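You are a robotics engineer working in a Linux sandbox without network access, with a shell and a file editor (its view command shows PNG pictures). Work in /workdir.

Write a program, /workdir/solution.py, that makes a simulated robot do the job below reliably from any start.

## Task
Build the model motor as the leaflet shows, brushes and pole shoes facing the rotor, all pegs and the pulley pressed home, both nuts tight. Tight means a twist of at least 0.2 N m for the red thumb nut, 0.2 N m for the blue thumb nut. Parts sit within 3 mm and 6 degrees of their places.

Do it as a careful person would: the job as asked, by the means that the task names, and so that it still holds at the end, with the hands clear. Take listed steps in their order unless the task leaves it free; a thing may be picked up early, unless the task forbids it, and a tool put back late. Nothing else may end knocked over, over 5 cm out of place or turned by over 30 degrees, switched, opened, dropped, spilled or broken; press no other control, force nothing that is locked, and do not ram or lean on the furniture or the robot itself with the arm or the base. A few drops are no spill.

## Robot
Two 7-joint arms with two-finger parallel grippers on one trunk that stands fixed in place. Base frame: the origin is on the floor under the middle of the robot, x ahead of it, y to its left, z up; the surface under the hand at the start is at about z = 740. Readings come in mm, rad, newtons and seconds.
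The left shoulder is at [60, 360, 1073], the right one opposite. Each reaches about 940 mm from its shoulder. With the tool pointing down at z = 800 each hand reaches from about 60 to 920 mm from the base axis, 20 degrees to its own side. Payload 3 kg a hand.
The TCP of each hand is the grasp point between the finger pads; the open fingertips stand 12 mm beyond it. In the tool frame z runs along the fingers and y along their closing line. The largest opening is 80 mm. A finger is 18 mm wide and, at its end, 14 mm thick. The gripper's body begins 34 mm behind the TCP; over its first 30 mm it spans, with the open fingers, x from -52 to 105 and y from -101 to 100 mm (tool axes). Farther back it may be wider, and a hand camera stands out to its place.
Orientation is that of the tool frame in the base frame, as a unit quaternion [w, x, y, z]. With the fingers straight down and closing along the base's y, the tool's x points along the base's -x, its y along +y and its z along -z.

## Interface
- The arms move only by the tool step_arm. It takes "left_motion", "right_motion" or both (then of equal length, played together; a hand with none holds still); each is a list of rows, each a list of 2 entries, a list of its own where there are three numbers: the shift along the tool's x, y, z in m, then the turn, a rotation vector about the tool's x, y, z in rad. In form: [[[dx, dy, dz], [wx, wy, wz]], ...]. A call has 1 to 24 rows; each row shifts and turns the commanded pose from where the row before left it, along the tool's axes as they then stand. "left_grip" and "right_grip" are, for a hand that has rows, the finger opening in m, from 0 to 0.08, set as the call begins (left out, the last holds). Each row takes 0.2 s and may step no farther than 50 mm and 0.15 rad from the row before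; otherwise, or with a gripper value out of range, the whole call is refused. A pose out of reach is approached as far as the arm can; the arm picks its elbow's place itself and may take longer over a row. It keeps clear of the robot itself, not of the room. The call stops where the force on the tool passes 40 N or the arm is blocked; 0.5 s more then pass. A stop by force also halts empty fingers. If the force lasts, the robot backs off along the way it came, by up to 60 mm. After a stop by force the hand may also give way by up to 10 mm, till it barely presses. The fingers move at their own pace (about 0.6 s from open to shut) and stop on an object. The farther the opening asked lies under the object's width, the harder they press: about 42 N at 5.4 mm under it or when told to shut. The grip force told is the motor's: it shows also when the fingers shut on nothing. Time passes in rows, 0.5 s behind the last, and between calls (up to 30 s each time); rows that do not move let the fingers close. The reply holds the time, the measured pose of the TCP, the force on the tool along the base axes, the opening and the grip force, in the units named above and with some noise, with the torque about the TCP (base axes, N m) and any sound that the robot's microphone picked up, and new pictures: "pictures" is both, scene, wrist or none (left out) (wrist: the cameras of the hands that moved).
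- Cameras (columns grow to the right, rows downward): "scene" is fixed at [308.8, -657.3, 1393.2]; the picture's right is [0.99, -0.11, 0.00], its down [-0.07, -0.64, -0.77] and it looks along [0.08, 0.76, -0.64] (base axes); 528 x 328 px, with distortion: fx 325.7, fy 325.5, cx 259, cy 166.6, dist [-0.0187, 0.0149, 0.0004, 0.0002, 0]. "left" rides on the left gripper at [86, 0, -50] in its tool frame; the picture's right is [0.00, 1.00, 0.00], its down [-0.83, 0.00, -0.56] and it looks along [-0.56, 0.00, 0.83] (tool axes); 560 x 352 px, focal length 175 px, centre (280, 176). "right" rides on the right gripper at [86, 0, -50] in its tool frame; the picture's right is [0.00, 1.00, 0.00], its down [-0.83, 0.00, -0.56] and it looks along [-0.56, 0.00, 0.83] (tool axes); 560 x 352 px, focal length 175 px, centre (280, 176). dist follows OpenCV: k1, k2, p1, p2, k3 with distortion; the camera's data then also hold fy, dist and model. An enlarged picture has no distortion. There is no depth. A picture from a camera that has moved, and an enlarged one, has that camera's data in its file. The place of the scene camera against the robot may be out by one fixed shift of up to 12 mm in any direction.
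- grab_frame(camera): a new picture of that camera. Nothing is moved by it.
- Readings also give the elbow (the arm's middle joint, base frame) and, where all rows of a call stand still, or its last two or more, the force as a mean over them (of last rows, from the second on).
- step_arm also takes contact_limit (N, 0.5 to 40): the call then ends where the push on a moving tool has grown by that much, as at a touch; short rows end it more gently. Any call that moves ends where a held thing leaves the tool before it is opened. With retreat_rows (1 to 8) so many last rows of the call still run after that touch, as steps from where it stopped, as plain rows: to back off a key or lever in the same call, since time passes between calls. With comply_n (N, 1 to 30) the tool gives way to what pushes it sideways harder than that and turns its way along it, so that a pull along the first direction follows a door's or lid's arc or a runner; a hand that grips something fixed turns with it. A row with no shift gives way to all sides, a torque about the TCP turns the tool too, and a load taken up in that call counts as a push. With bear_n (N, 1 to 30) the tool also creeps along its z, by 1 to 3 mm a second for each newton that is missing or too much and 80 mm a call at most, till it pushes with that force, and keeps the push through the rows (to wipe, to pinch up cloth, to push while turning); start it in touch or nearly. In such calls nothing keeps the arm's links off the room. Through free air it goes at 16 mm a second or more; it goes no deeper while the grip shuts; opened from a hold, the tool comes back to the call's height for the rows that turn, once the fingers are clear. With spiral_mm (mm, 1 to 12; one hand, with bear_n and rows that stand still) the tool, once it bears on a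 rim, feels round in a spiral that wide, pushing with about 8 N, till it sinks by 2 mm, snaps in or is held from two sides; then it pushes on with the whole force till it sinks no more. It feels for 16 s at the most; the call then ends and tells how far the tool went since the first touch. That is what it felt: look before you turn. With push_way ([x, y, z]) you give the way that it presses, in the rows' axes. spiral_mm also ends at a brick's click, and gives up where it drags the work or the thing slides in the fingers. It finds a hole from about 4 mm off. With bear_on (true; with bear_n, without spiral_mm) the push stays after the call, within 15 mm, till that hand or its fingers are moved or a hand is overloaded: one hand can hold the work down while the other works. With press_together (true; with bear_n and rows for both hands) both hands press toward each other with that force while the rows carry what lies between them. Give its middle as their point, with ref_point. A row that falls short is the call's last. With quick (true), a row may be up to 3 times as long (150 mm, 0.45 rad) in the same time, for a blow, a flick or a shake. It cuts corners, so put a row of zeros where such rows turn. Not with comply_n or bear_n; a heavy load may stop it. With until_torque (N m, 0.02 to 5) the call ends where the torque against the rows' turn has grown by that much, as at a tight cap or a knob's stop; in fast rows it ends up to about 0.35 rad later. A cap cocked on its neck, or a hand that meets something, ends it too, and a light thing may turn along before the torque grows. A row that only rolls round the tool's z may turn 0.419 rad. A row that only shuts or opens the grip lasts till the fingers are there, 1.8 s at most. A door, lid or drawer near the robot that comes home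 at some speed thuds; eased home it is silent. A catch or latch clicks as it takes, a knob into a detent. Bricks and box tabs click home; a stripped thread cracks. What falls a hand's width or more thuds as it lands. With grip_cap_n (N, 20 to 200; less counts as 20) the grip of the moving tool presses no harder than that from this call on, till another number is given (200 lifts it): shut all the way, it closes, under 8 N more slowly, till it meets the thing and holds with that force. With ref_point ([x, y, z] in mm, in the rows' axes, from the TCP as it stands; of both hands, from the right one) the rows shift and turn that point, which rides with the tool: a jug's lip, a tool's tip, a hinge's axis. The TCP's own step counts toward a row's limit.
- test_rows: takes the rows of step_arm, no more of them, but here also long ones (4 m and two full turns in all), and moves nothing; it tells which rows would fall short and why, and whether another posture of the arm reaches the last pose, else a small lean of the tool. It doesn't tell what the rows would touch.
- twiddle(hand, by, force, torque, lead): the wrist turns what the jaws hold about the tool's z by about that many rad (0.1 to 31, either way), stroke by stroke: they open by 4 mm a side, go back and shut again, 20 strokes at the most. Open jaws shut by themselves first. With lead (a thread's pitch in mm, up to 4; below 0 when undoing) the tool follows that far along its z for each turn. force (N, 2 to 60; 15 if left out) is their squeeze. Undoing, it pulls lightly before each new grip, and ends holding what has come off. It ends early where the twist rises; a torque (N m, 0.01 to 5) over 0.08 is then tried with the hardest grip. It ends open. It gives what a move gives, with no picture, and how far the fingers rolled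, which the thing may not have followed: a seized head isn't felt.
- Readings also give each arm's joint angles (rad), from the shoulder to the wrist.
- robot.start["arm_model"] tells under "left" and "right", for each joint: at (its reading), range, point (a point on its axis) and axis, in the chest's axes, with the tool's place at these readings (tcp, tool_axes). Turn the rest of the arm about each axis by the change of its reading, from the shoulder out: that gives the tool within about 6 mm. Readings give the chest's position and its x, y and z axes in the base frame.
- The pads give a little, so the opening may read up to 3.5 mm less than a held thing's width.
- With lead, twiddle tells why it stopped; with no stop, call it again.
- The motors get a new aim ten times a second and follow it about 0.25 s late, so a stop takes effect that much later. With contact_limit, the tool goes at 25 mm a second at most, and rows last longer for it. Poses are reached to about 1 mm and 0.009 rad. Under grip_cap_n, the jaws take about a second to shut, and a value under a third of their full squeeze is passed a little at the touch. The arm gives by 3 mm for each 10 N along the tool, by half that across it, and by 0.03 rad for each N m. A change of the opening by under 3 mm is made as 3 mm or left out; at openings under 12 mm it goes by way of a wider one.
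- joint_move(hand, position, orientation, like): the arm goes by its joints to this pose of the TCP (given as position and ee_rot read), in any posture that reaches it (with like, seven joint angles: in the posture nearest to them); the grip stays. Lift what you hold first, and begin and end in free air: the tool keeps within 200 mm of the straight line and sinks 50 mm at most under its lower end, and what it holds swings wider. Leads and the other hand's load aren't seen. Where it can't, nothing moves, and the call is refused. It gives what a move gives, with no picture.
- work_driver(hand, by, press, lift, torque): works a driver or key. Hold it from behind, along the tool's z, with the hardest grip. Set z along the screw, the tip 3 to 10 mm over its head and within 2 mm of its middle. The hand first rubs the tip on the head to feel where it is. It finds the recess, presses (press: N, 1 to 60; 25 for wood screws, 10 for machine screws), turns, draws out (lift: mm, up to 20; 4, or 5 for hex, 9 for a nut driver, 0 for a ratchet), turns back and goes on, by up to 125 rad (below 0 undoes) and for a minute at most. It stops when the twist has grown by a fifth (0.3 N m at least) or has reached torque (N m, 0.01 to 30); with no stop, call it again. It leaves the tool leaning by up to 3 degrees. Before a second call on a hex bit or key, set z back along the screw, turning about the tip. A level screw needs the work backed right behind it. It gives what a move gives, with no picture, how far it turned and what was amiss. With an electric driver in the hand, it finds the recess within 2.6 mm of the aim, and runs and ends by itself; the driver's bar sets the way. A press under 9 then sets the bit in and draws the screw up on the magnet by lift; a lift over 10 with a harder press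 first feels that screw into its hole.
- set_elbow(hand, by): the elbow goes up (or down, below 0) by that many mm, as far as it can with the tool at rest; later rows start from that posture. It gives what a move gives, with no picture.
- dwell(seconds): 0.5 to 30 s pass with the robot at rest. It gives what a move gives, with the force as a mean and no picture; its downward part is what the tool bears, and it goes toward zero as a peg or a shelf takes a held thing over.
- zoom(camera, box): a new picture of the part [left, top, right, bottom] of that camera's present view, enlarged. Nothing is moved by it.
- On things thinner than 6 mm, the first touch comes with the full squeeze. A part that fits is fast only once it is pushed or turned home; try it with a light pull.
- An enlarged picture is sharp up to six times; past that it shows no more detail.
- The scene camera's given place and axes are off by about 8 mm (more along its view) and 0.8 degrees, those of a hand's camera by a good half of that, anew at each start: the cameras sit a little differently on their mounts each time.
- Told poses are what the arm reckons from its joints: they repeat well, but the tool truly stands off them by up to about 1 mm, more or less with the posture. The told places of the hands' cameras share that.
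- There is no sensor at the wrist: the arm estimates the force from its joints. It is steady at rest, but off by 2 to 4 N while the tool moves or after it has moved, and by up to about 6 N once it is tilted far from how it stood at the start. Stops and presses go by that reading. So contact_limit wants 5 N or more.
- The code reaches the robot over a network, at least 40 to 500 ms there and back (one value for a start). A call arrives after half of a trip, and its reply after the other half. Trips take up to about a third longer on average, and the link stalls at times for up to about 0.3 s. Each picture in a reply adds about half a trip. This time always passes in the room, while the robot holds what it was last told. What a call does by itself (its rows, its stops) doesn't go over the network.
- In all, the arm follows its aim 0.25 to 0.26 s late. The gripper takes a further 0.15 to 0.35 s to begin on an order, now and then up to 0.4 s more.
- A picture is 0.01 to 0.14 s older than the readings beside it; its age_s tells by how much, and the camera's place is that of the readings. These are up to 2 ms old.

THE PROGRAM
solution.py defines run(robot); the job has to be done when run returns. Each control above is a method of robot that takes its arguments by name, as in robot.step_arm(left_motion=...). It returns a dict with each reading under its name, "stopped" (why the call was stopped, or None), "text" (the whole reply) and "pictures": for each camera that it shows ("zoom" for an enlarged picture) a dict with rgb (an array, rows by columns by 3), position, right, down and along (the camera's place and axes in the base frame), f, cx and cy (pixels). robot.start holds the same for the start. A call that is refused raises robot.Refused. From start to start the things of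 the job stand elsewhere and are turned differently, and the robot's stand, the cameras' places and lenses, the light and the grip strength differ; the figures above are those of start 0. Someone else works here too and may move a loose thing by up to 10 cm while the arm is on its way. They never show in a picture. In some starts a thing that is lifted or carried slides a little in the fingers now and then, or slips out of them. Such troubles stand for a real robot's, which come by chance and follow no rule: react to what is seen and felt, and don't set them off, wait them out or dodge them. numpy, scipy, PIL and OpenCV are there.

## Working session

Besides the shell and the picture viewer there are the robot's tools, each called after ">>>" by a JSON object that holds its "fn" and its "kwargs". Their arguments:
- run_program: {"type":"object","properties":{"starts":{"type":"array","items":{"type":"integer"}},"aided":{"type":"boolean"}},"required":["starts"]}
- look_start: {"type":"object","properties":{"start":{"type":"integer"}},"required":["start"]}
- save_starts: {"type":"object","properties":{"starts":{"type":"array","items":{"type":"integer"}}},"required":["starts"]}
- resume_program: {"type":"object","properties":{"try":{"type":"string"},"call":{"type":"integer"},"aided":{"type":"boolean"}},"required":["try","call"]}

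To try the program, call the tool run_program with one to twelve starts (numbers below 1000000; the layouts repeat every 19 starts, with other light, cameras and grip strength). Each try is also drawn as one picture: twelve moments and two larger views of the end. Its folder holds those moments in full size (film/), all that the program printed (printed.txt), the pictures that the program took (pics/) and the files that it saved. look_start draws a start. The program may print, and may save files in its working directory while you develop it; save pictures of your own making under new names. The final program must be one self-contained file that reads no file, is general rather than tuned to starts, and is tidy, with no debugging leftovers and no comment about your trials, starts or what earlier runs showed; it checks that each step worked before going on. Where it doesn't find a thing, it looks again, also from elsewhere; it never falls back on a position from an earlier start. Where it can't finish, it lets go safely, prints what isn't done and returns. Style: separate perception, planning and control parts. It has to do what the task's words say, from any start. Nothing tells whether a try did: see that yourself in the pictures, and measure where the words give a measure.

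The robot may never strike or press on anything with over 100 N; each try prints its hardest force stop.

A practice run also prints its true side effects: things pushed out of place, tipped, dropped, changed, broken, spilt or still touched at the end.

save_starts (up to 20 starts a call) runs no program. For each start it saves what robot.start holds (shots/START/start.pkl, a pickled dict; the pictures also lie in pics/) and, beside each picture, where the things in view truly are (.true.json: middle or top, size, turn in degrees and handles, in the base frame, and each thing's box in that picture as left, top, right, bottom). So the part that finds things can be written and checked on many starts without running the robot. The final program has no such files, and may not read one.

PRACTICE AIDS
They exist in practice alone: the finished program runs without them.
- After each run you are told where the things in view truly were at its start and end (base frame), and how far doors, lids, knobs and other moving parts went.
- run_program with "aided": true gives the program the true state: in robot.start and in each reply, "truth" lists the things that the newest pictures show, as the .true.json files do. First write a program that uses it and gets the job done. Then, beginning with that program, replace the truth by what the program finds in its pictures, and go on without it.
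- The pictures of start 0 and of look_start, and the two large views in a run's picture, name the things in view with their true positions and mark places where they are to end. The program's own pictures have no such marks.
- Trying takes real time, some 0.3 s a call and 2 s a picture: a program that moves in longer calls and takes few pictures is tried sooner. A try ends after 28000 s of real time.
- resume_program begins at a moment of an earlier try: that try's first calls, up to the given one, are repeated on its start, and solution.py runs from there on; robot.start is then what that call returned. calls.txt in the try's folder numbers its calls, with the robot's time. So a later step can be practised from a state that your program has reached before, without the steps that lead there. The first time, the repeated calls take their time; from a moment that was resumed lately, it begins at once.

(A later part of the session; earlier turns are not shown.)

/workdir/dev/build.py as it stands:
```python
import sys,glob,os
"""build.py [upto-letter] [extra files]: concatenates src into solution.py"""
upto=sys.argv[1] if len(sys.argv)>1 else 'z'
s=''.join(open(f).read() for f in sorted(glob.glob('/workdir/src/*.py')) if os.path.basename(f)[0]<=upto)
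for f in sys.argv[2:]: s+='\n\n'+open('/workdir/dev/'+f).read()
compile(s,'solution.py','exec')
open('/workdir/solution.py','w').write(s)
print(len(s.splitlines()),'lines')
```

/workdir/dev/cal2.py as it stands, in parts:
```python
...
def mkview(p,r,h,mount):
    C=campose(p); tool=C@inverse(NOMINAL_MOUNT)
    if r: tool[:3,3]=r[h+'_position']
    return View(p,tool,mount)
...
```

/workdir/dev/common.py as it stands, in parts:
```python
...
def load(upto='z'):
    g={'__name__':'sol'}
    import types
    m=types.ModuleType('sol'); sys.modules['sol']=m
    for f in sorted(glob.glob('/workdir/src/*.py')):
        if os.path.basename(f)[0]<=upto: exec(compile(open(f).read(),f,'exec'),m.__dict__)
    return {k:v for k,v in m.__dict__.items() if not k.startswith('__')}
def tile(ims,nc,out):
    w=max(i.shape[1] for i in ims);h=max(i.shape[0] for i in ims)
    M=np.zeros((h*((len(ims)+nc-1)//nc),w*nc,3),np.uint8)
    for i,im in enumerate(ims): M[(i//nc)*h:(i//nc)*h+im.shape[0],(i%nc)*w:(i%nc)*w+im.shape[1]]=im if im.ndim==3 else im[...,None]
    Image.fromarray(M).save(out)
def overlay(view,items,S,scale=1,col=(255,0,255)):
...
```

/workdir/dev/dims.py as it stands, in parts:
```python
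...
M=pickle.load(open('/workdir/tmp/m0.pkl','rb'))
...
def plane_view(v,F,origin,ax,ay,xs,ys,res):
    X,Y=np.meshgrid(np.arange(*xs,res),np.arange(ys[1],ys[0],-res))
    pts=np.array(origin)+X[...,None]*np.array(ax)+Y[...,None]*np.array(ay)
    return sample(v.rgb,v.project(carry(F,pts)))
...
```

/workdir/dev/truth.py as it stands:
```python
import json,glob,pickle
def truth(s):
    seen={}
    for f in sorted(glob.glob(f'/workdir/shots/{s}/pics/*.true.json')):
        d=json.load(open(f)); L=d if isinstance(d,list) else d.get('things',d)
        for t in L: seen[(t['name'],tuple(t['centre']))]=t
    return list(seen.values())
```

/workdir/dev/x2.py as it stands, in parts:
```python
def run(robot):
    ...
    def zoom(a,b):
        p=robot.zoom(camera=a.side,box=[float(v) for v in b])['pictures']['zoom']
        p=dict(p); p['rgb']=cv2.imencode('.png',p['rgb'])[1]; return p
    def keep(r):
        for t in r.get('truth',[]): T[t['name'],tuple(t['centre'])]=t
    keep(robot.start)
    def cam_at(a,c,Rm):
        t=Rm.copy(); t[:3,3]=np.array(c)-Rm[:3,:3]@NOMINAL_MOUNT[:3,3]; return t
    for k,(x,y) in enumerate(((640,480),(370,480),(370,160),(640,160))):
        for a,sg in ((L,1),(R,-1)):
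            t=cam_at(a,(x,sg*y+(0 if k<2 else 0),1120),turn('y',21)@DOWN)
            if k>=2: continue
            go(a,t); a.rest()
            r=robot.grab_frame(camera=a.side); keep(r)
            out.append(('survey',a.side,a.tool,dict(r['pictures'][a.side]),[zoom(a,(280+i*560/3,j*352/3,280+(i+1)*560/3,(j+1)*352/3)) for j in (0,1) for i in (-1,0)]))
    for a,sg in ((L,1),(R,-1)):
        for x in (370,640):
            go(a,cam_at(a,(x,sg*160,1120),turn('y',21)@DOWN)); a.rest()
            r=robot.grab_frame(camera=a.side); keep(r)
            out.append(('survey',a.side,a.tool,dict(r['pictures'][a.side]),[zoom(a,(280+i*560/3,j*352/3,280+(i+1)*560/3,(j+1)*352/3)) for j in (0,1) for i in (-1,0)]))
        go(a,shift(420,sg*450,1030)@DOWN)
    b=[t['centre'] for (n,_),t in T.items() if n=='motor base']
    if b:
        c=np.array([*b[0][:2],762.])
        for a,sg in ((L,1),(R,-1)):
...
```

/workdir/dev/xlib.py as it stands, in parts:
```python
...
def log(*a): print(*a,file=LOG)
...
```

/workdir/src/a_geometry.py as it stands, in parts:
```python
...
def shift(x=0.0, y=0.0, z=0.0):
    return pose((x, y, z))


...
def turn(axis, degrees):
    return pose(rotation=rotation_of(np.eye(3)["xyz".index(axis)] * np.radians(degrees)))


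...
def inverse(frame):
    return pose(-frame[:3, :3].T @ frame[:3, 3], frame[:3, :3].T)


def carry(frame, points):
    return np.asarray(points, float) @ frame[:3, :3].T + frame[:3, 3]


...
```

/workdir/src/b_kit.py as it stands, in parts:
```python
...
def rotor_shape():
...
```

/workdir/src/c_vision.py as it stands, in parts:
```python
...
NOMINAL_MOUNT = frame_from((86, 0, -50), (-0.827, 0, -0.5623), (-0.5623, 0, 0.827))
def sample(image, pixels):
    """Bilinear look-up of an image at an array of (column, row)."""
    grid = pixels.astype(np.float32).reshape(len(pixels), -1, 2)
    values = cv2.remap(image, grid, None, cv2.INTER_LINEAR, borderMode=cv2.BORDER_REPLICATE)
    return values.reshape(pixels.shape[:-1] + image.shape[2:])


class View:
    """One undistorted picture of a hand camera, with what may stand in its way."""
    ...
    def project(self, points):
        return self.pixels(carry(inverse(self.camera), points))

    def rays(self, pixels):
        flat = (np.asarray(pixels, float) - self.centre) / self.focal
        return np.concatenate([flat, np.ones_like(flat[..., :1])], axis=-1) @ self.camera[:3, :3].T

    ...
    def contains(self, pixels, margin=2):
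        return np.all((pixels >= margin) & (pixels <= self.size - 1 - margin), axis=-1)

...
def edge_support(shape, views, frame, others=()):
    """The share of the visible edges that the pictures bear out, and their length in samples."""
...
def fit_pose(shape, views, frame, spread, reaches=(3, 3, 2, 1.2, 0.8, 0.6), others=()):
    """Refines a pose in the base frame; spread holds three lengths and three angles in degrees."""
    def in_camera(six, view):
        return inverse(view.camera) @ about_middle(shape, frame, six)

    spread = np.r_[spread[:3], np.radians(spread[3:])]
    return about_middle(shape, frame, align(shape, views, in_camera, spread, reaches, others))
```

View /workdir/tmp/a.png

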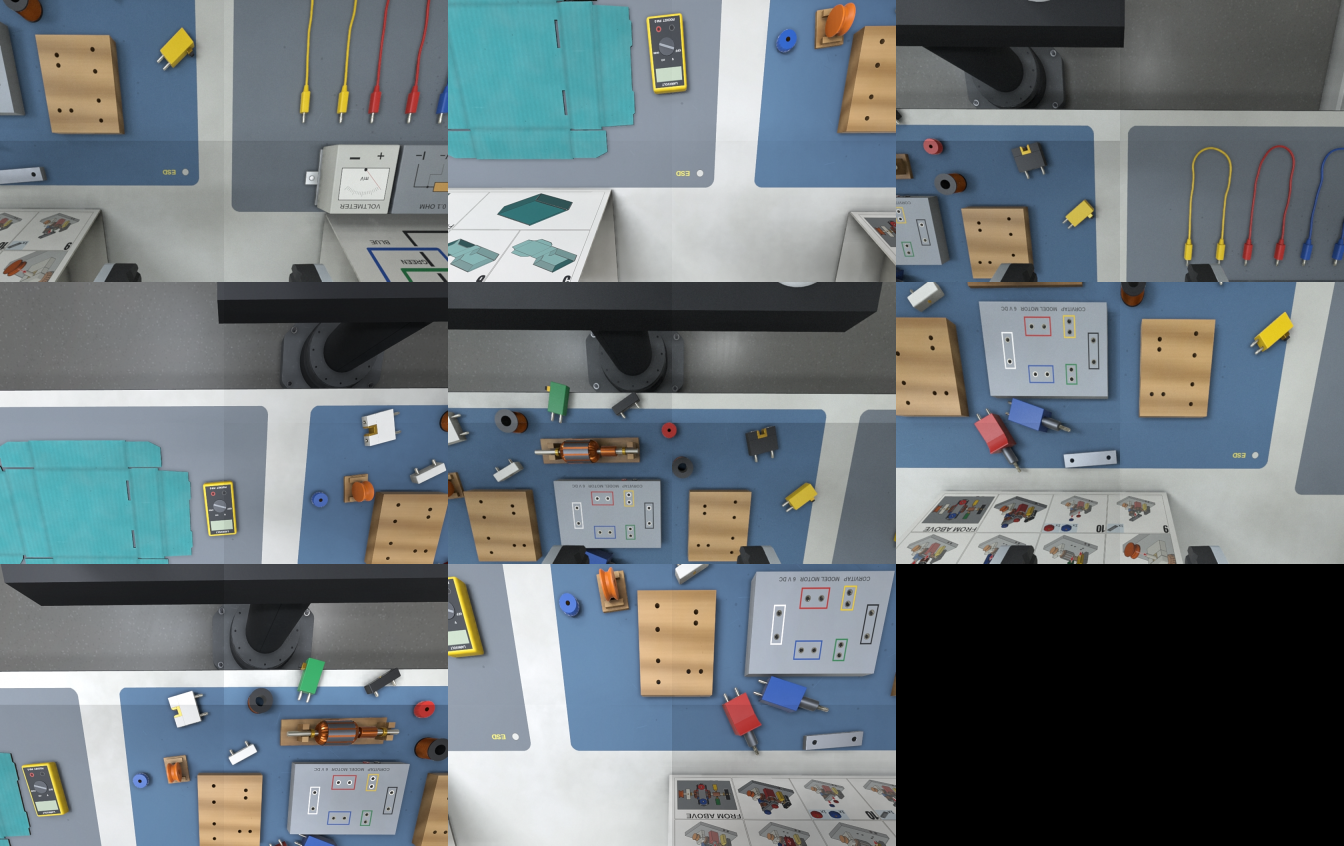

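```bash
cd /workdir && sed -i 's/((640,480),(370,480),(370,160),(640,160))/((660,480),(430,480))/; s/for x in (370,640)/for x in (430,660)/' dev/x2.py && python3 dev/build.py g xlib.py x2.py
```

```text
728 lines
```

>>> {"fn": "run_program", "kwargs": {"starts": [1,4,13,14,16], "aided": true}}

```text
start 1: the program ran to its end; ended at 89 s after 100 calls; force stops 0; side effects: none; picture: runs/011_start1/film.png
truly, at the start (base frame, mm): motor rotor middle [339.0, 73.0, 770.0], turned -179.0 degrees; field coil middle [383.0, 305.0, 753.0], turned 84.0 degrees; field coil middle [466.0, -359.0, 753.0], turned -63.0 degrees; steel bridge middle [455.0, 365.0, 745.0], turned -86.0 degrees; black bearing post middle [558.0, 403.0, 747.0], turned 138.0 degrees; white bearing post middle [639.0, -37.0, 747.0], turned -66.0 degrees; black bearing cap middle [471.0, 390.0, 754.0], turned 94.0 degrees; white bearing cap middle [355.0, -96.0, 747.0], turned 4.0 degrees; orange pulley middle [475.0, -278.0, 762.0], turned 150.0 degrees; yellow brush holder middle [371.0, 490.0, 747.0], turned 6.0 degrees; green brush holder middle [380.0, -203.0, 747.0], turned 142.0 degrees; red pole shoe middle [637.0, 269.0, 755.0], turned -25.0 degrees; blue pole shoe middle [608.0, 116.0, 753.0], turned 30.0 degrees; red thumb nut middle [408.0, 219.0, 747.0], turned 114.0 degrees; blue thumb nut middle [335.0, -177.0, 747.0], turned 151.0 degrees; yellow patch lead middle [426.0, 654.0, 742.0]
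truly, at the end (base frame, mm): motor rotor middle [339.0, 73.0, 770.0], turned -179.0 degrees; field coil middle [383.0, 305.0, 753.0], turned 84.0 degrees; field coil middle [466.0, -359.0, 753.0], turned -63.0 degrees; steel bridge middle [455.0, 365.0, 745.0], turned -86.0 degrees; black bearing post middle [558.0, 403.0, 747.0], turned 138.0 degrees; white bearing post middle [639.0, -37.0, 747.0], turned -66.0 degrees; black bearing cap middle [471.0, 390.0, 754.0], turned 94.0 degrees; white bearing cap middle [355.0, -96.0, 747.0], turned 4.0 degrees; orange pulley middle [475.0, -278.0, 762.0], turned 150.0 degrees; yellow brush holder middle [371.0, 490.0, 747.0], turned 6.0 degrees; green brush holder middle [380.0, -203.0, 747.0], turned 142.0 degrees; red pole shoe middle [637.0, 269.0, 755.0], turned -25.0 degrees; blue pole shoe middle [608.0, 116.0, 753.0], turned 30.0 degrees; red thumb nut middle [408.0, 219.0, 747.0], turned 114.0 degrees; blue thumb nut middle [335.0, -177.0, 747.0], turned 151.0 degrees; pocket meter middle [485.0, -490.0, 748.0], turned -85.0 degrees
truly, parts that move: teal kit box left front ear turns from 90 (shut) to 0 (open) degrees: -0 at the start, -0 to -0 on the way, -0 at the end; teal kit box inner wall turns from 90 (shut) to 0 (open) degrees: 0 at the start, 0 to 0 on the way, 0 at the end

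start 4: the program ran to its end; ended at 50 s after 58 calls; force stops 0; side effects: none; picture: runs/011_start4/film.png
truly, at the start (base frame, mm): motor rotor middle [340.0, -127.0, 770.0], turned -176.0 degrees; field coil middle [278.0, 4.0, 753.0], turned 162.0 degrees; field coil middle [355.0, -310.0, 753.0], turned 88.0 degrees; steel bridge middle [509.0, -25.0, 745.0], turned -87.0 degrees; black bearing post middle [310.0, 154.0, 747.0], turned -143.0 degrees; white bearing post middle [580.0, -534.0, 747.0], turned 131.0 degrees; black bearing cap middle [581.0, 122.0, 747.0], turned -177.0 degrees; white bearing cap middle [377.0, -546.0, 747.0], turned 84.0 degrees; orange pulley middle [395.0, -470.0, 762.0], turned -175.0 degrees; yellow brush holder middle [601.0, -26.0, 747.0], turned -143.0 degrees; green brush holder middle [292.0, -378.0, 747.0], turned -10.0 degrees; red pole shoe middle [503.0, 249.0, 755.0], turned 57.0 degrees; blue pole shoe middle [554.0, -82.0, 755.0], turned -16.0 degrees; red thumb nut middle [274.0, -90.0, 747.0], turned 2.0 degrees; blue thumb nut middle [619.0, -354.0, 747.0], turned 67.0 degrees; motor parts holder middle [475.0, 55.0, 750.0], turned -90.0 degrees
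truly, at the end (base frame, mm): motor rotor middle [340.0, -127.0, 770.0], turned -176.0 degrees; field coil middle [278.0, 4.0, 753.0], turned 162.0 degrees; field coil middle [355.0, -310.0, 753.0], turned 88.0 degrees; steel bridge middle [509.0, -25.0, 745.0], turned -87.0 degrees; black bearing post middle [310.0, 154.0, 747.0], turned -143.0 degrees; white bearing post middle [580.0, -534.0, 747.0], turned 131.0 degrees; black bearing cap middle [581.0, 122.0, 747.0], turned -177.0 degrees; white bearing cap middle [377.0, -546.0, 747.0], turned 84.0 degrees; orange pulley middle [395.0, -470.0, 762.0], turned -175.0 degrees; yellow brush holder middle [601.0, -26.0, 747.0], turned -143.0 degrees; green brush holder middle [292.0, -378.0, 747.0], turned -10.0 degrees; red pole shoe middle [503.0, 249.0, 755.0], turned 57.0 degrees; blue pole shoe middle [554.0, -82.0, 755.0], turned -16.0 degrees; red thumb nut middle [274.0, -90.0, 747.0], turned 2.0 degrees; blue thumb nut middle [619.0, -354.0, 747.0], turned 67.0 degrees; pulley rest middle [394.0, -470.0, 745.0], turned -85.0 degrees

start 13: the program ran to its end; ended at 48 s after 58 calls; force stops 0; side effects: none; picture: runs/011_start13/film.png
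truly, at the start (base frame, mm): motor rotor middle [311.0, -63.0, 770.0], turned -162.0 degrees; field coil middle [340.0, 67.0, 753.0], turned 96.0 degrees; field coil middle [553.0, 1.0, 753.0], turned 99.0 degrees; steel bridge middle [413.0, 322.0, 745.0], turned 175.0 degrees; black bearing post middle [516.0, 319.0, 747.0], turned 175.0 degrees; white bearing post middle [583.0, -239.0, 747.0], turned -85.0 degrees; black bearing cap middle [327.0, 291.0, 747.0], turned 9.0 degrees; white bearing cap middle [289.0, -300.0, 747.0], turned -66.0 degrees; orange pulley middle [357.0, -393.0, 762.0], turned -175.0 degrees; yellow brush holder middle [295.0, 161.0, 747.0], turned -75.0 degrees; green brush holder middle [588.0, -158.0, 747.0], turned 23.0 degrees; red pole shoe middle [467.0, 60.0, 772.0], turned 0.0 degrees; blue pole shoe middle [530.0, -394.0, 753.0], turned -160.0 degrees; red thumb nut middle [669.0, 167.0, 747.0], turned 70.0 degrees; blue thumb nut middle [302.0, -238.0, 747.0], turned 24.0 degrees; motor parts holder middle [442.0, 169.0, 750.0], turned -91.0 degrees
truly, at the end (base frame, mm): motor rotor middle [311.0, -63.0, 770.0], turned -162.0 degrees; field coil middle [340.0, 67.0, 753.0], turned 96.0 degrees; field coil middle [553.0, 1.0, 753.0], turned 99.0 degrees; steel bridge middle [413.0, 322.0, 745.0], turned 175.0 degrees; black bearing post middle [516.0, 319.0, 747.0], turned 175.0 degrees; white bearing post middle [583.0, -239.0, 747.0], turned -85.0 degrees; black bearing cap middle [327.0, 291.0, 747.0], turned 9.0 degrees; white bearing cap middle [289.0, -300.0, 747.0], turned -66.0 degrees; orange pulley middle [357.0, -393.0, 762.0], turned -175.0 degrees; yellow brush holder middle [295.0, 161.0, 747.0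], turned -75.0 degrees; green brush holder middle [588.0, -158.0, 747.0], turned 23.0 degrees; red pole shoe middle [467.0, 60.0, 772.0], turned 0.0 degrees; blue pole shoe middle [530.0, -394.0, 753.0], turned -160.0 degrees; red thumb nut middle [669.0, 167.0, 747.0], turned 70.0 degrees; blue thumb nut middle [302.0, -238.0, 747.0], turned 24.0 degrees; pulley rest middle [356.0, -394.0, 745.0], turned -85.0 degrees

start 14: the program ran to its end; ended at 105 s after 100 calls; force stops 0; side effects: none; picture: runs/011_start14/film.png
truly, at the start (base frame, mm): motor rotor middle [374.0, -114.0, 770.0], turned -177.0 degrees; field coil middle [347.0, 199.0, 753.0], turned 11.0 degrees; field coil middle [637.0, -168.0, 753.0], turned 67.0 degrees; steel bridge middle [447.0, 209.0, 745.0], turned -88.0 degrees; black bearing post middle [607.0, 217.0, 747.0], turned 58.0 degrees; white bearing post middle [486.0, -218.0, 756.0], turned -90.0 degrees; black bearing cap middle [647.0, 60.0, 747.0], turned 45.0 degrees; white bearing cap middle [644.0, -66.0, 747.0], turned 135.0 degrees; orange pulley middle [551.0, -445.0, 762.0], turned 167.0 degrees; yellow brush holder middle [350.0, 325.0, 747.0], turned 71.0 degrees; green brush holder middle [381.0, -268.0, 747.0], turned 98.0 degrees; red pole shoe middle [589.0, 326.0, 755.0], turned -65.0 degrees; blue pole shoe middle [612.0, -240.0, 753.0], turned 32.0 degrees; red thumb nut middle [347.0, 28.0, 747.0], turned 95.0 degrees; blue thumb nut middle [303.0, -118.0, 747.0], turned 11.0 degrees; motor base middle [500.0, -100.0, 751.0], turned -90.0 degrees
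truly, at the end (base frame, mm): motor rotor middle [374.0, -114.0, 770.0], turned -177.0 degrees; field coil middle [347.0, 199.0, 753.0], turned 11.0 degrees; field coil middle [637.0, -168.0, 753.0], turned 67.0 degrees; steel bridge middle [447.0, 209.0, 745.0], turned -88.0 degrees; black bearing post middle [607.0, 217.0, 747.0], turned 58.0 degrees; white bearing post middle [486.0, -218.0, 756.0], turned -90.0 degrees; black bearing cap middle [647.0, 60.0, 747.0], turned 45.0 degrees; white bearing cap middle [644.0, -66.0, 747.0], turned 135.0 degrees; orange pulley middle [551.0, -445.0, 762.0], turned 167.0 degrees; yellow brush holder middle [350.0, 325.0, 747.0], turned 71.0 degrees; green brush holder middle [381.0, -268.0, 747.0], turned 98.0 degrees; red pole shoe middle [589.0, 326.0, 755.0], turned -65.0 degrees; blue pole shoe middle [612.0, -240.0, 753.0], turned 32.0 degrees; red thumb nut middle [347.0, 28.0, 747.0], turned 95.0 degrees; blue thumb nut middle [303.0, -118.0, 747.0], turned 11.0 degrees; yellow patch lead middle [426.0, 504.0, 742.0]

start 16: the program crashed; ended at 49 s after 62 calls; force stops 0; side effects: none; picture: runs/011_start16/film.png
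truly, at the start (base frame, mm): motor rotor middle [465.0, -61.0, 770.0], turned 179.0 degrees; field coil middle [487.0, 157.0, 753.0], turned 46.0 degrees; field coil middle [429.0, -215.0, 753.0], turned 100.0 degrees; steel bridge middle [562.0, 255.0, 745.0], turned 71.0 degrees; black bearing post middle [641.0, 22.0, 751.0], turned -90.0 degrees; white bearing post middle [484.0, -306.0, 747.0], turned 149.0 degrees; black bearing cap middle [575.0, 233.0, 756.0], turned -109.0 degrees; white bearing cap middle [634.0, -414.0, 747.0], turned -164.0 degrees; orange pulley middle [499.0, -435.0, 762.0], turned 156.0 degrees; yellow brush holder middle [689.0, -47.0, 747.0], turned -92.0 degrees; green brush holder middle [573.0, -229.0, 747.0], turned -86.0 degrees; red pole shoe middle [754.0, -25.0, 755.0], turned 148.0 degrees; blue pole shoe middle [728.0, -390.0, 753.0], turned -61.0 degrees; red thumb nut middle [746.0, 132.0, 747.0], turned -85.0 degrees; blue thumb nut middle [480.0, -503.0, 747.0], turned 175.0 degrees; motor parts holder middle [625.0, 106.0, 750.0], turned -90.0 degrees
truly, at the end (base frame, mm): motor rotor middle [465.0, -61.0, 770.0], turned 179.0 degrees; field coil middle [487.0, 157.0, 753.0], turned 46.0 degrees; field coil middle [429.0, -215.0, 753.0], turned 100.0 degrees; steel bridge middle [562.0, 255.0, 745.0], turned 71.0 degrees; black bearing post middle [641.0, 22.0, 751.0], turned -90.0 degrees; white bearing post middle [484.0, -306.0, 747.0], turned 149.0 degrees; black bearing cap middle [575.0, 233.0, 756.0], turned -109.0 degrees; white bearing cap middle [634.0, -414.0, 747.0], turned -164.0 degrees; orange pulley middle [499.0, -435.0, 762.0], turned 156.0 degrees; yellow brush holder middle [689.0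, -47.0, 747.0], turned -92.0 degrees; green brush holder middle [573.0, -229.0, 747.0], turned -86.0 degrees; red pole shoe middle [754.0, -25.0, 755.0], turned 148.0 degrees; blue pole shoe middle [728.0, -390.0, 753.0], turned -61.0 degrees; red thumb nut middle [746.0, 132.0, 747.0], turned -85.0 degrees; blue thumb nut middle [480.0, -503.0, 747.0], turned 175.0 degrees; rotor rest middle [464.0, -64.0, 756.0], turned -91.0 degrees
Traceback (most recent call last):
  File "solution.py", line 722, in run
    go(a,cam_at(a,c-d*(Rm@NOMINAL_MOUNT)[:3,2],Rm)); a.rest()
    ~~^^^^^^^^^^^^^^^^^^^^^^^^^^^^^^^^^^^^^^^^^^^^^
  File "solution.py", line 676, in go
    r=a.swing(T,q); log('go',a.side,r['clock'],r['stopped'],np.array(gap(a.tool,T)),a.joints-q,round(a.kinematics.strain(q),2)); return r
  File "solution.py", line 634, in swing
    orientation=[w, x, y, z], like=[float(q) for q in joints])
                                                      ^^^^^^
TypeError: 'NoneType' object is not iterable
```

```bash
cd /workdir && cat runs/011_start16/pics/$(ls runs/011_start16/pics | grep zoom.json | head -1); ls runs/011_start16/pics | head -22 | tr '\n' ' '; cd dev; cat > sv.py <<'E'
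from common import *
def campose(p): return np.vstack([np.column_stack([p['right'],p['down'],p['along'],p['position']]),[0,0,0,1]])
def loadsv(s):
    f=sorted(glob.glob(f'/workdir/runs/*_start{s}/survey.pkl'))[-1]
    out,T,st=pickle.load(open(f,'rb'))
    dec=lambda p:{**p,'rgb':cv2.imdecode(p['rgb'],1)}
    sv=[(o[1],o[2],o[3],[dec(p) for p in o[4]]) for o in out if o[0]=='survey']
    cal=[(o[1],o[2],dec(o[3])) for o in out if o[0]=='cal']
    return sv,cal,T,st
def stitch(wide,tiles):
    ims=[]
    for k,t in enumerate(tiles):
        i,j=k%2,k//2; c=wide['rgb'][round(j*352/3):round((j+1)*352/3),round(280+(i-1)*560/3):round(280+i*560/3)]
        ims.append(np.clip(t['rgb']*(c.mean()/t['rgb'].mean()),0,255).astype(np.uint8))
    return {**tiles[0],'rgb':np.vstack([np.hstack(ims[:2]),np.hstack(ims[2:])])}
E
python3 - <<'E'
from sv import *
S=load('c');globals().update(S)
ims=[]
for s in (1,4,13,14):
    sv,cal,T,st=loadsv(s)
    vs=[View(stitch(w,t),tool,NOMINAL_MOUNT) for side,tool,w,t in sv]
    c=np.mean([t['centre'] for t in T[:15]],0)
    Y,X=np.meshgrid(np.arange(c[1]+520,c[1]-520,-1.3),np.arange(860,200,-1.3)); P=np.stack([X,Y,0*X+748],-1)
    d=np.array([np.linalg.norm((P-v.camera[:3,3])[...,:2]*(1.5,1),axis=-1)+1e4*~v.contains(v.project(P)) for v in vs]).argmin(0)
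    im=sum(sample(v.rgb,v.project(P))*(d==k)[...,None] for k,v in enumerate(vs)).astype(np.uint8); ims.append(im)
tile(ims,2,'/workdir/tmp/a.png')
E
```

```text
{"position": [659.9, 480.6, 1121.2], "right": [0.0043, 1.0, -0.0012], "down": [0.9727, -0.0039, 0.2319], "along": [0.2319, -0.0021, -0.9727], "f": 525.3, "cx": 560.0, "cy": 527.9, "age_s": 0.024}000_left.json 000_left.png 000_right.json 000_right.png 000_scene.json 000_scene.png 003_left.json 003_left.png 004_zoom.json 004_zoom.png 005_zoom.json 005_zoom.png 006_zoom.json 006_zoom.png 007_zoom.json 007_zoom.png 011_right.json 011_right.png 012_zoom.json 012_zoom.png 013_zoom.json 013_zoom.png 
```

View /workdir/tmp/a.png

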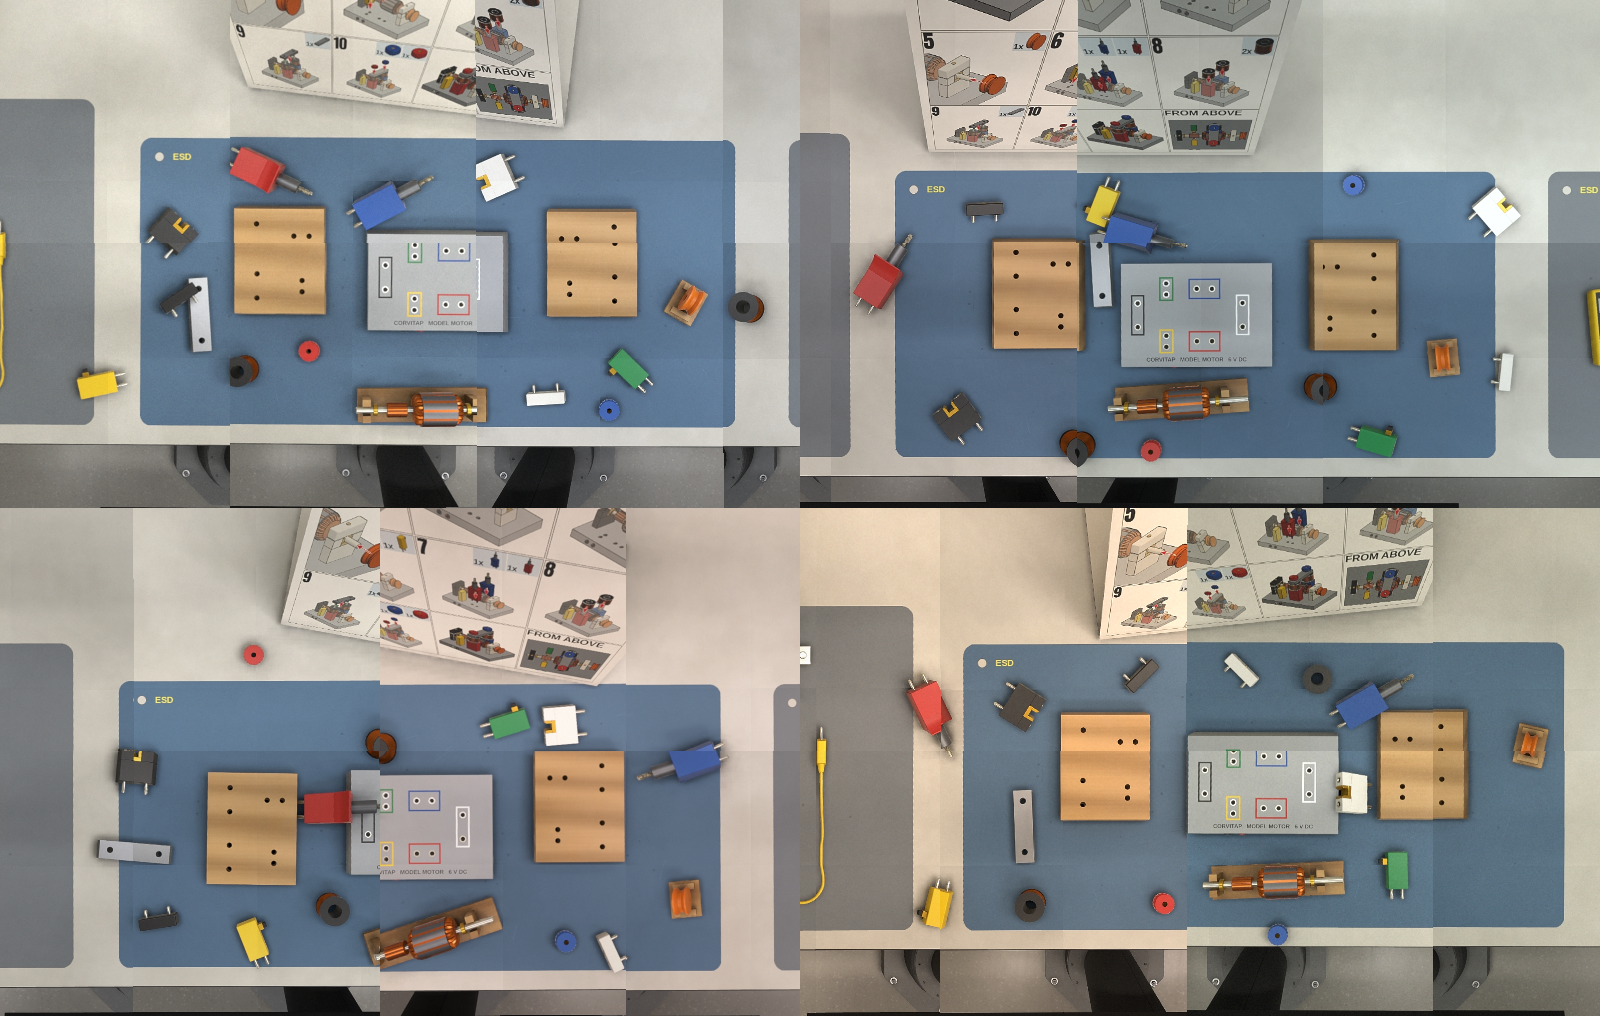

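```bash
cd /workdir/dev; python3 - <<'E'
from sv import *
from truth import truth
seen=set()
for s in (0,1,4,13,14):
    for t in loadsv(s)[2]:
        if t['name'] in('rotor rest','pulley rest','motor leaflet','motor base') or ('meter' in t['name'] and t['name'] not in seen) or t['name'] in('motor rotor','orange pulley'): seen.add(t['name']); print(s,t['name'],t['centre'],t['size'],t['yaw'],t['tilt'],t['foot_top_z'])
S=load('c');globals().update(S)
from dims import plane_view,M,mkview
v=mkview(pickle.load(open('/workdir/runs/004_start0/rotor.pkl','rb')),None,'right',M['right']); print(v.camera[:3,3])
sh=rotor_shape(); F=shift(383,22,770)@turn('z',-89)
F=fit_pose(sh,[v],F,[3,3,.3,.01,.3,3]); print(F,edge_support(sh,[v],F))
im=plane_view(v,F,(0,0,0),(1,0,0),(0,1,0),(-95,95),(-30,30),.125)
for x in range(-90,91,10): cv2.line(im,((x+95)*8,0),((x+95)*8,25 if x else 60),(255,255,0),1)
P=carry(inverse(F),v.camera[:3,3]); print(P)
ov=overlay(v,[(sh,F)],S,2)[::-1,::-1]
Image.fromarray(np.vstack([im,ov[780:1220,620:2140]])).save('/workdir/tmp/a.png')
E
```

```text
0 motor rotor [383.0, 22.0, 770.0] [40.0, 40.0, 173.0] -179.0 90 [746.0, 793.0]
0 orange pulley [450.0, -249.0, 762.0] [34.0, 34.0, 16.0] -173.0 90 [744.0, 780.0]
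0 pocket meter [485.0, -490.0, 748.0] [52.0, 98.0, 17.0] -85.0 0 [740.0, 757.0]
0 motor leaflet [825.0, 43.0, 873.0] [420.0, 193.0, 265.0] -90.0 0 [740.0, 1005.0]
1 motor rotor [339.0, 73.0, 770.0] [40.0, 40.0, 173.0] -179.0 90 [746.0, 793.0]
1 orange pulley [475.0, -278.0, 762.0] [34.0, 34.0, 16.0] 150.0 90 [744.0, 780.0]
1 motor base [500.0, 50.0, 751.0] [190.0, 130.0, 22.0] -90.0 0 [740.0, 762.0]
1 motor leaflet [821.0, 79.0, 873.0] [420.0, 193.0, 265.0] -97.0 0 [740.0, 1005.0]
1 rotor rest [339.0, 70.0, 756.0] [175.0, 44.0, 33.0] -89.0 0 [740.0, 773.0]
4 motor rotor [340.0, -127.0, 770.0] [40.0, 40.0, 173.0] -176.0 90 [746.0, 793.0]
4 orange pulley [395.0, -470.0, 762.0] [34.0, 34.0, 16.0] -175.0 90 [744.0, 780.0]
4 motor leaflet [755.0, -16.0, 873.0] [420.0, 193.0, 265.0] -90.0 0 [740.0, 1005.0]
13 motor rotor [311.0, -63.0, 770.0] [40.0, 40.0, 173.0] -162.0 90 [746.0, 793.0]
13 orange pulley [357.0, -393.0, 762.0] [34.0, 34.0, 16.0] -175.0 90 [744.0, 780.0]
13 motor leaflet [766.0, -92.0, 873.0] [420.0, 193.0, 265.0] -101.0 0 [740.0, 1005.0]
14 motor rotor [374.0, -114.0, 770.0] [40.0, 40.0, 173.0] -177.0 90 [746.0, 793.0]
14 orange pulley [551.0, -445.0, 762.0] [34.0, 34.0, 16.0] 167.0 90 [744.0, 780.0]
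14 motor base [500.0, -100.0, 751.0] [190.0, 130.0, 22.0] -90.0 0 [740.0, 762.0]
14 pulley rest [550.0, -445.0, 745.0] [40.0, 48.0, 10.0] -103.0 0 [740.0, 750.0]
14 motor leaflet [808.0, -88.0, 873.0] [420.0, 193.0, 265.0] -84.0 0 [740.0, 1005.0]
14 rotor rest [374.0, -117.0, 756.0] [175.0, 44.0, 33.0] -87.0 0 [740.0, 773.0]
[382.29  22.07 941.51]
[[  0.02   1.     0.   383.79]
 [ -1.     0.02   0.    21.81]
 [ -0.    -0.     1.   769.91]
 [  0.     0.     0.     1.  ]] (np.float64(0.6147886842510824), np.float64(422.78512430561085))
[ -0.29  -1.52 171.6 ]
```

View /workdir/tmp/a.png

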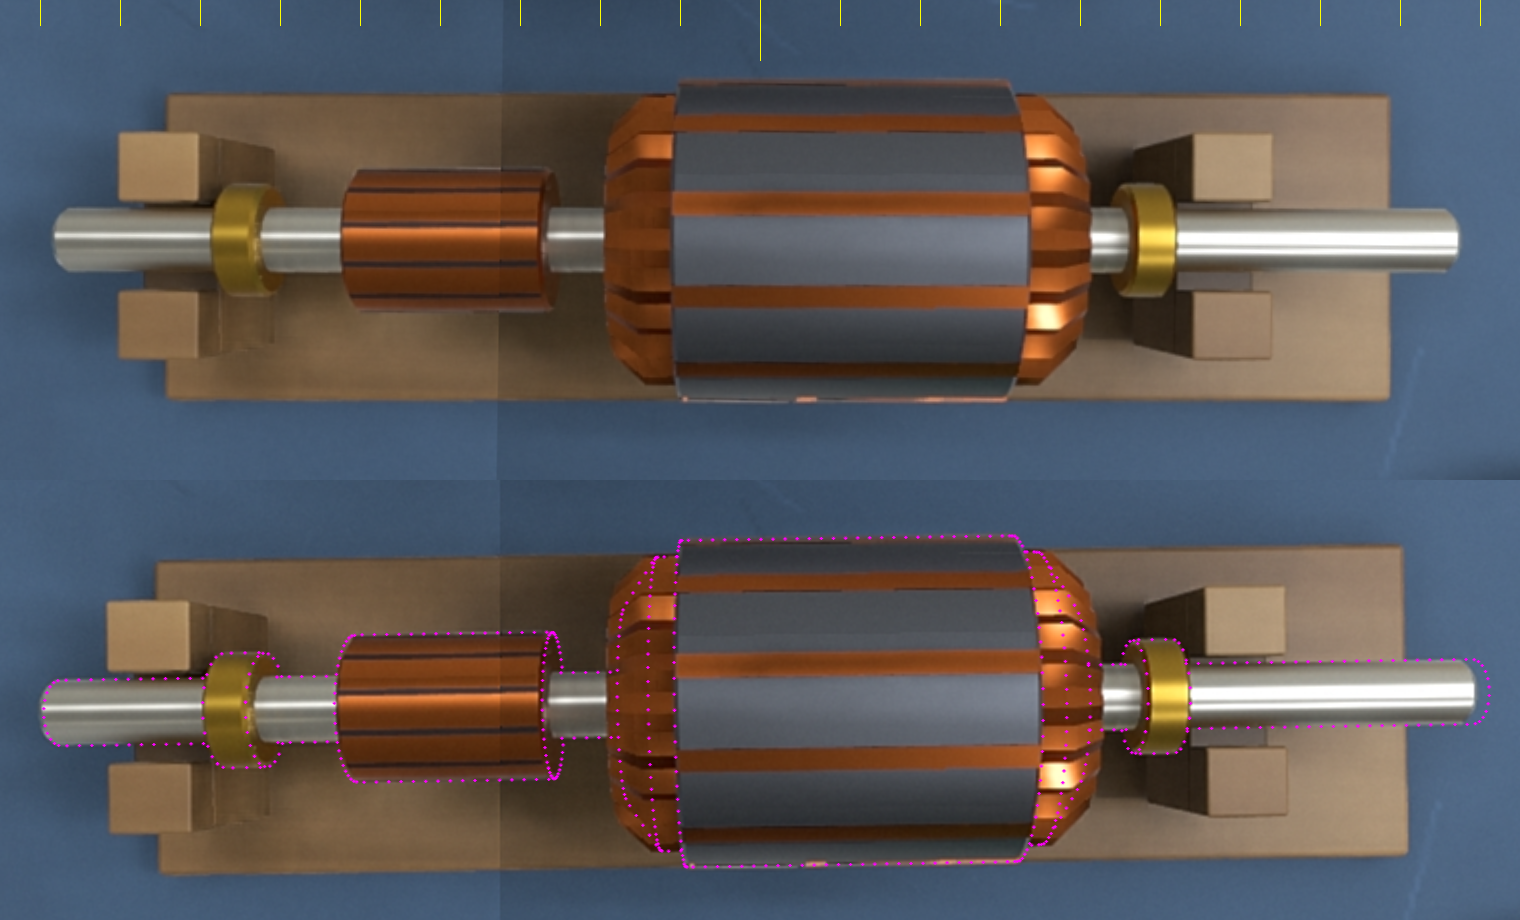

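```bash
cd /workdir/dev; python3 - <<'E'
from sv import *
S=load('c');globals().update(S)
from dims import plane_view,M,mkview
p=pickle.load(open('/workdir/runs/004_start0/leaf.pkl','rb'))
v=mkview(p,None,'right',M['right']); print(v.camera[:3,3],v.size)
W,H=v.size
pts=dict(bl=(86,1247),br=(1585,1245),gl0=(117,1222),gr0=(1556,1221),gl1=(94,918),gr1=(1580,918),gl2=(69,588),gr2=(1607,594),gl3=(43,237),gr3=(1634,249),c1=(474,1221),c2=(841,1221),c3=(1201,1221),tl=(0,108),tr=(1679,123))
from scipy.optimize import least_squares
R={k:v.rays(np.array([W-1-a,H-1-b],float)) for k,(a,b) in pts.items()}; e=v.camera[:3,3]
def hit(x):
    n=np.array([-np.sin(x[1]),0,np.cos(x[1])]); o=np.array([x[0],0,740])
    return {k:e+r*((o-e)@n)/(r@n) for k,r in R.items()}
def res(x):
    P=hit(x); w=lambda i:P[f'gl{i}'][1]-P[f'gr{i}'][1]
    return [P['bl'][1]-P['br'][1]-420,w(0)-w(3),w(1)-w(2)]
x=least_squares(res,[728,1.05]).x; print(x[0],np.degrees(x[1]))
for k,q in hit(x).items(): print(k,q-(825,43,740),round((q[2]-740)/np.sin(x[1]),1))
E
```

```text
[ 596.27   42.06 1023.39] [1680 1408]
726.1773907774894 60.07267843409203
bl [-95.38 208.68   5.98] 6.9
br [ -96.27 -211.32    4.43] 5.1
gl0 [-91.74 199.63  12.31] 14.2
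gr0 [ -92.66 -202.49   10.71] 12.4
gl1 [-48.65 199.53  87.15] 100.6
gr1 [ -48.88 -202.52   86.76] 100.1
gl2 [ -4.89 199.44 163.18] 188.3
gr2 [  -5.04 -202.9   162.92] 188.0
gl3 [ 38.56 199.2  238.66] 275.4
gr3 [  38.58 -202.83  238.7 ] 275.4
c1 [-91.85 101.3   12.11] 14.0
c2 [-92.12  -0.75  11.64] 13.4
c3 [ -92.39 -101.84   11.17] 12.9
tl [ 53.75 207.29 265.05] 305.8
tr [  53.83 -211.76  265.18] 306.0
```

```bash
cd /workdir/dev; python3 - <<'E'
from sv import *
S=load('c');globals().update(S)
acc={}
def white(w):
    p=w['rgb'].reshape(-1,3).astype(float); b=p.min(1); lo,hi=np.percentile(b,[75,95]); return p[(b>=lo)&(b<=hi)].mean(0)
for s in (0,1,4,13,14):
    sv,cal,T,st=loadsv(s)
    print(s,[np.round(white(w)).astype(int).tolist() for _,_,w,_ in sv])
    for side,tool,w,t in sv:
        v=View(stitch(w,t),tool,NOMINAL_MOUNT); W=white(w)
        c0=np.array([t['centre'] for t in T if t['name']=='motor rotor'][0])
        for t in T+[dict(name='mat',centre=c0+(45,120,0),foot_top_z=[0,740])]:
            p=np.array([*t['centre'][:2],t['foot_top_z'][1]],float); n=t['name']
            if 'nut' in n: p[0]+=8
            if 'coil' in n: p[0]+=13
            px=v.project(p[None])
            if v.contains(px,30)[0] and np.linalg.norm((p-v.camera[:3,3])[:2])<220:
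                u,q=px[0].astype(int); c=np.median(v.rgb[q-4:q+5,u-4:u+5].reshape(-1,3),0)/W
                acc.setdefault(n,[]).append(np.r_[(c[0]-c[1])/(c.sum()+.1),((c[0]+c[1])/2-c[2])/(c.sum()+.1),np.log(c.mean())])
for n,a in acc.items():
    a=np.array(a)
    if len(a)>3: print(n.ljust(22),len(a),np.median(a,0),np.percentile(a,15,axis=0),np.percentile(a,85,axis=0))
E
```

```text
0 [[172, 177, 175], [210, 213, 213], [137, 141, 142], [185, 188, 188], [166, 171, 171], [203, 208, 206], [179, 182, 182], [186, 188, 188]]Traceback (most recent call last):
  File "<stdin>", line 13, in <module>
KeyError: 'foot_top_z'
```

```bash
cd /workdir/dev; python3 - <<'E'
from sv import *
S=load('c');globals().update(S)
acc={}
def white(w):
    p=w['rgb'].reshape(-1,3).astype(float); b=p.min(1); lo,hi=np.percentile(b,[85,97]); return p[(b>=lo)&(b<=hi)].mean(0)
for s in (0,1,4,13,14):
    sv,cal,T,st=loadsv(s)
    print(s,[np.round(white(w)).astype(int).tolist() for _,_,w,_ in sv])
    for side,tool,w,t in sv:
        v=View(stitch(w,t),tool,NOMINAL_MOUNT); W=white(w)
        c0=np.array([t['centre'] for t in T if t['name']=='motor rotor'][0])
        for t in T+[dict(name='mat',centre=c0+(45,120,0),foot_top_z=[0,740])]:
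            if 'foot_top_z' not in t: continue
            p=np.array([*t['centre'][:2],t['foot_top_z'][1]],float); n=t['name']
            if 'nut' in n: p[0]+=8
            if 'coil' in n: p[0]+=13
            px=v.project(p[None])
            if v.contains(px,30)[0] and np.linalg.norm((p-v.camera[:3,3])[:2])<220:
                u,q=px[0].astype(int); c=np.median(v.rgb[q-4:q+5,u-4:u+5].reshape(-1,3),0)/W
                acc.setdefault(n,[]).append(np.r_[(c[0]-c[1])/(c.sum()+.1),((c[0]+c[1])/2-c[2])/(c.sum()+.1),np.log(c.mean())])
for n,a in acc.items():
    a=np.array(a)
    if len(a)>3: print(n.ljust(22),len(a),np.median(a,0),np.percentile(a,15,axis=0),np.percentile(a,85,axis=0))
E
```

```text
0 [[181, 185, 182], [222, 225, 226], [151, 156, 156], [203, 206, 206], [181, 186, 184], [217, 222, 219], [198, 201, 200], [193, 195, 195]]
1 [[233, 229, 218], [211, 210, 205], [212, 208, 197], [212, 211, 205], [228, 224, 211], [245, 241, 227], [219, 217, 210], [213, 210, 204]]
4 [[208, 198, 187], [213, 216, 207], [212, 202, 191], [203, 207, 197], [216, 206, 195], [234, 223, 211], [196, 199, 190], [196, 199, 190]]
13 [[204, 198, 187], [226, 210, 198], [208, 202, 190], [216, 200, 188], [210, 205, 196], [227, 221, 211], [217, 200, 187], [229, 211, 198]]
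14 [[244, 222, 196], [205, 201, 183], [231, 211, 186], [213, 208, 189], [241, 221, 197], [253, 246, 218], [226, 221, 200], [209, 204, 184]]
yellow brush holder    9 [ 0.06  0.27 -0.22] [ 0.05  0.26 -0.24] [ 0.07  0.33 -0.17]
pocket meter           5 [-0.01 -0.02 -1.  ] [-0.01 -0.03 -1.07] [-0.   -0.02 -0.87]
black bearing post     11 [-0.   -0.02 -1.04] [-0.   -0.02 -1.18] [ 0.   -0.01 -0.91]
blue thumb nut         7 [-0.07 -0.22 -0.64] [-0.08 -0.25 -0.71] [-0.07 -0.19 -0.37]
motor rotor            6 [ 0.02 -0.01 -0.49] [-0.01 -0.02 -0.59] [ 0.14  0.12 -0.28]
field coil             18 [ 0.   -0.01 -1.14] [-0.01 -0.02 -1.31] [ 0.01 -0.   -0.88]
black bearing cap      8 [-0.   -0.01 -1.18] [-0.01 -0.02 -1.32] [ 0.    0.   -0.93]
green brush holder     8 [-0.23  0.03 -0.67] [-0.27  0.02 -0.9 ] [-0.19  0.03 -0.62]
red thumb nut          6 [ 0.35  0.18 -0.68] [ 0.32  0.16 -0.74] [ 0.39  0.2  -0.62]
mat                    8 [-0.07 -0.12 -0.64] [-0.07 -0.13 -0.72] [-0.06 -0.11 -0.62]
steel bridge           10 [-0.01 -0.03 -0.18] [-0.01 -0.03 -0.33] [-0.   -0.02 -0.03]
red pole shoe          9 [ 0.36  0.19 -0.82] [ 0.28  0.14 -0.84] [ 0.39  0.2  -0.61]
blue pole shoe         10 [-0.08 -0.24 -0.58] [-0.09 -0.26 -0.63] [-0.08 -0.23 -0.52]
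white bearing post     9 [-0.   -0.01  0.12] [-0.01 -0.02  0.07] [-0.   -0.01  0.15]
white bearing cap      5 [-0.01 -0.01 -0.79] [-0.06 -0.11 -0.91] [ 0.   -0.   -0.04]
orange pulley          9 [ 0.26  0.3  -0.63] [ 0.26  0.29 -0.67] [ 0.27  0.31 -0.57]
motor parts holder     9 [ 0.07  0.12 -0.38] [ 0.07  0.11 -0.42] [ 0.08  0.14 -0.27]
yellow plug            10 [ 0.06  0.3  -0.24] [ 0.03  0.27 -0.28] [ 0.06  0.32 -0.21]
motor base             4 [-0.01 -0.02 -0.17] [-0.01 -0.02 -0.19] [-0.01 -0.02 -0.14]
```

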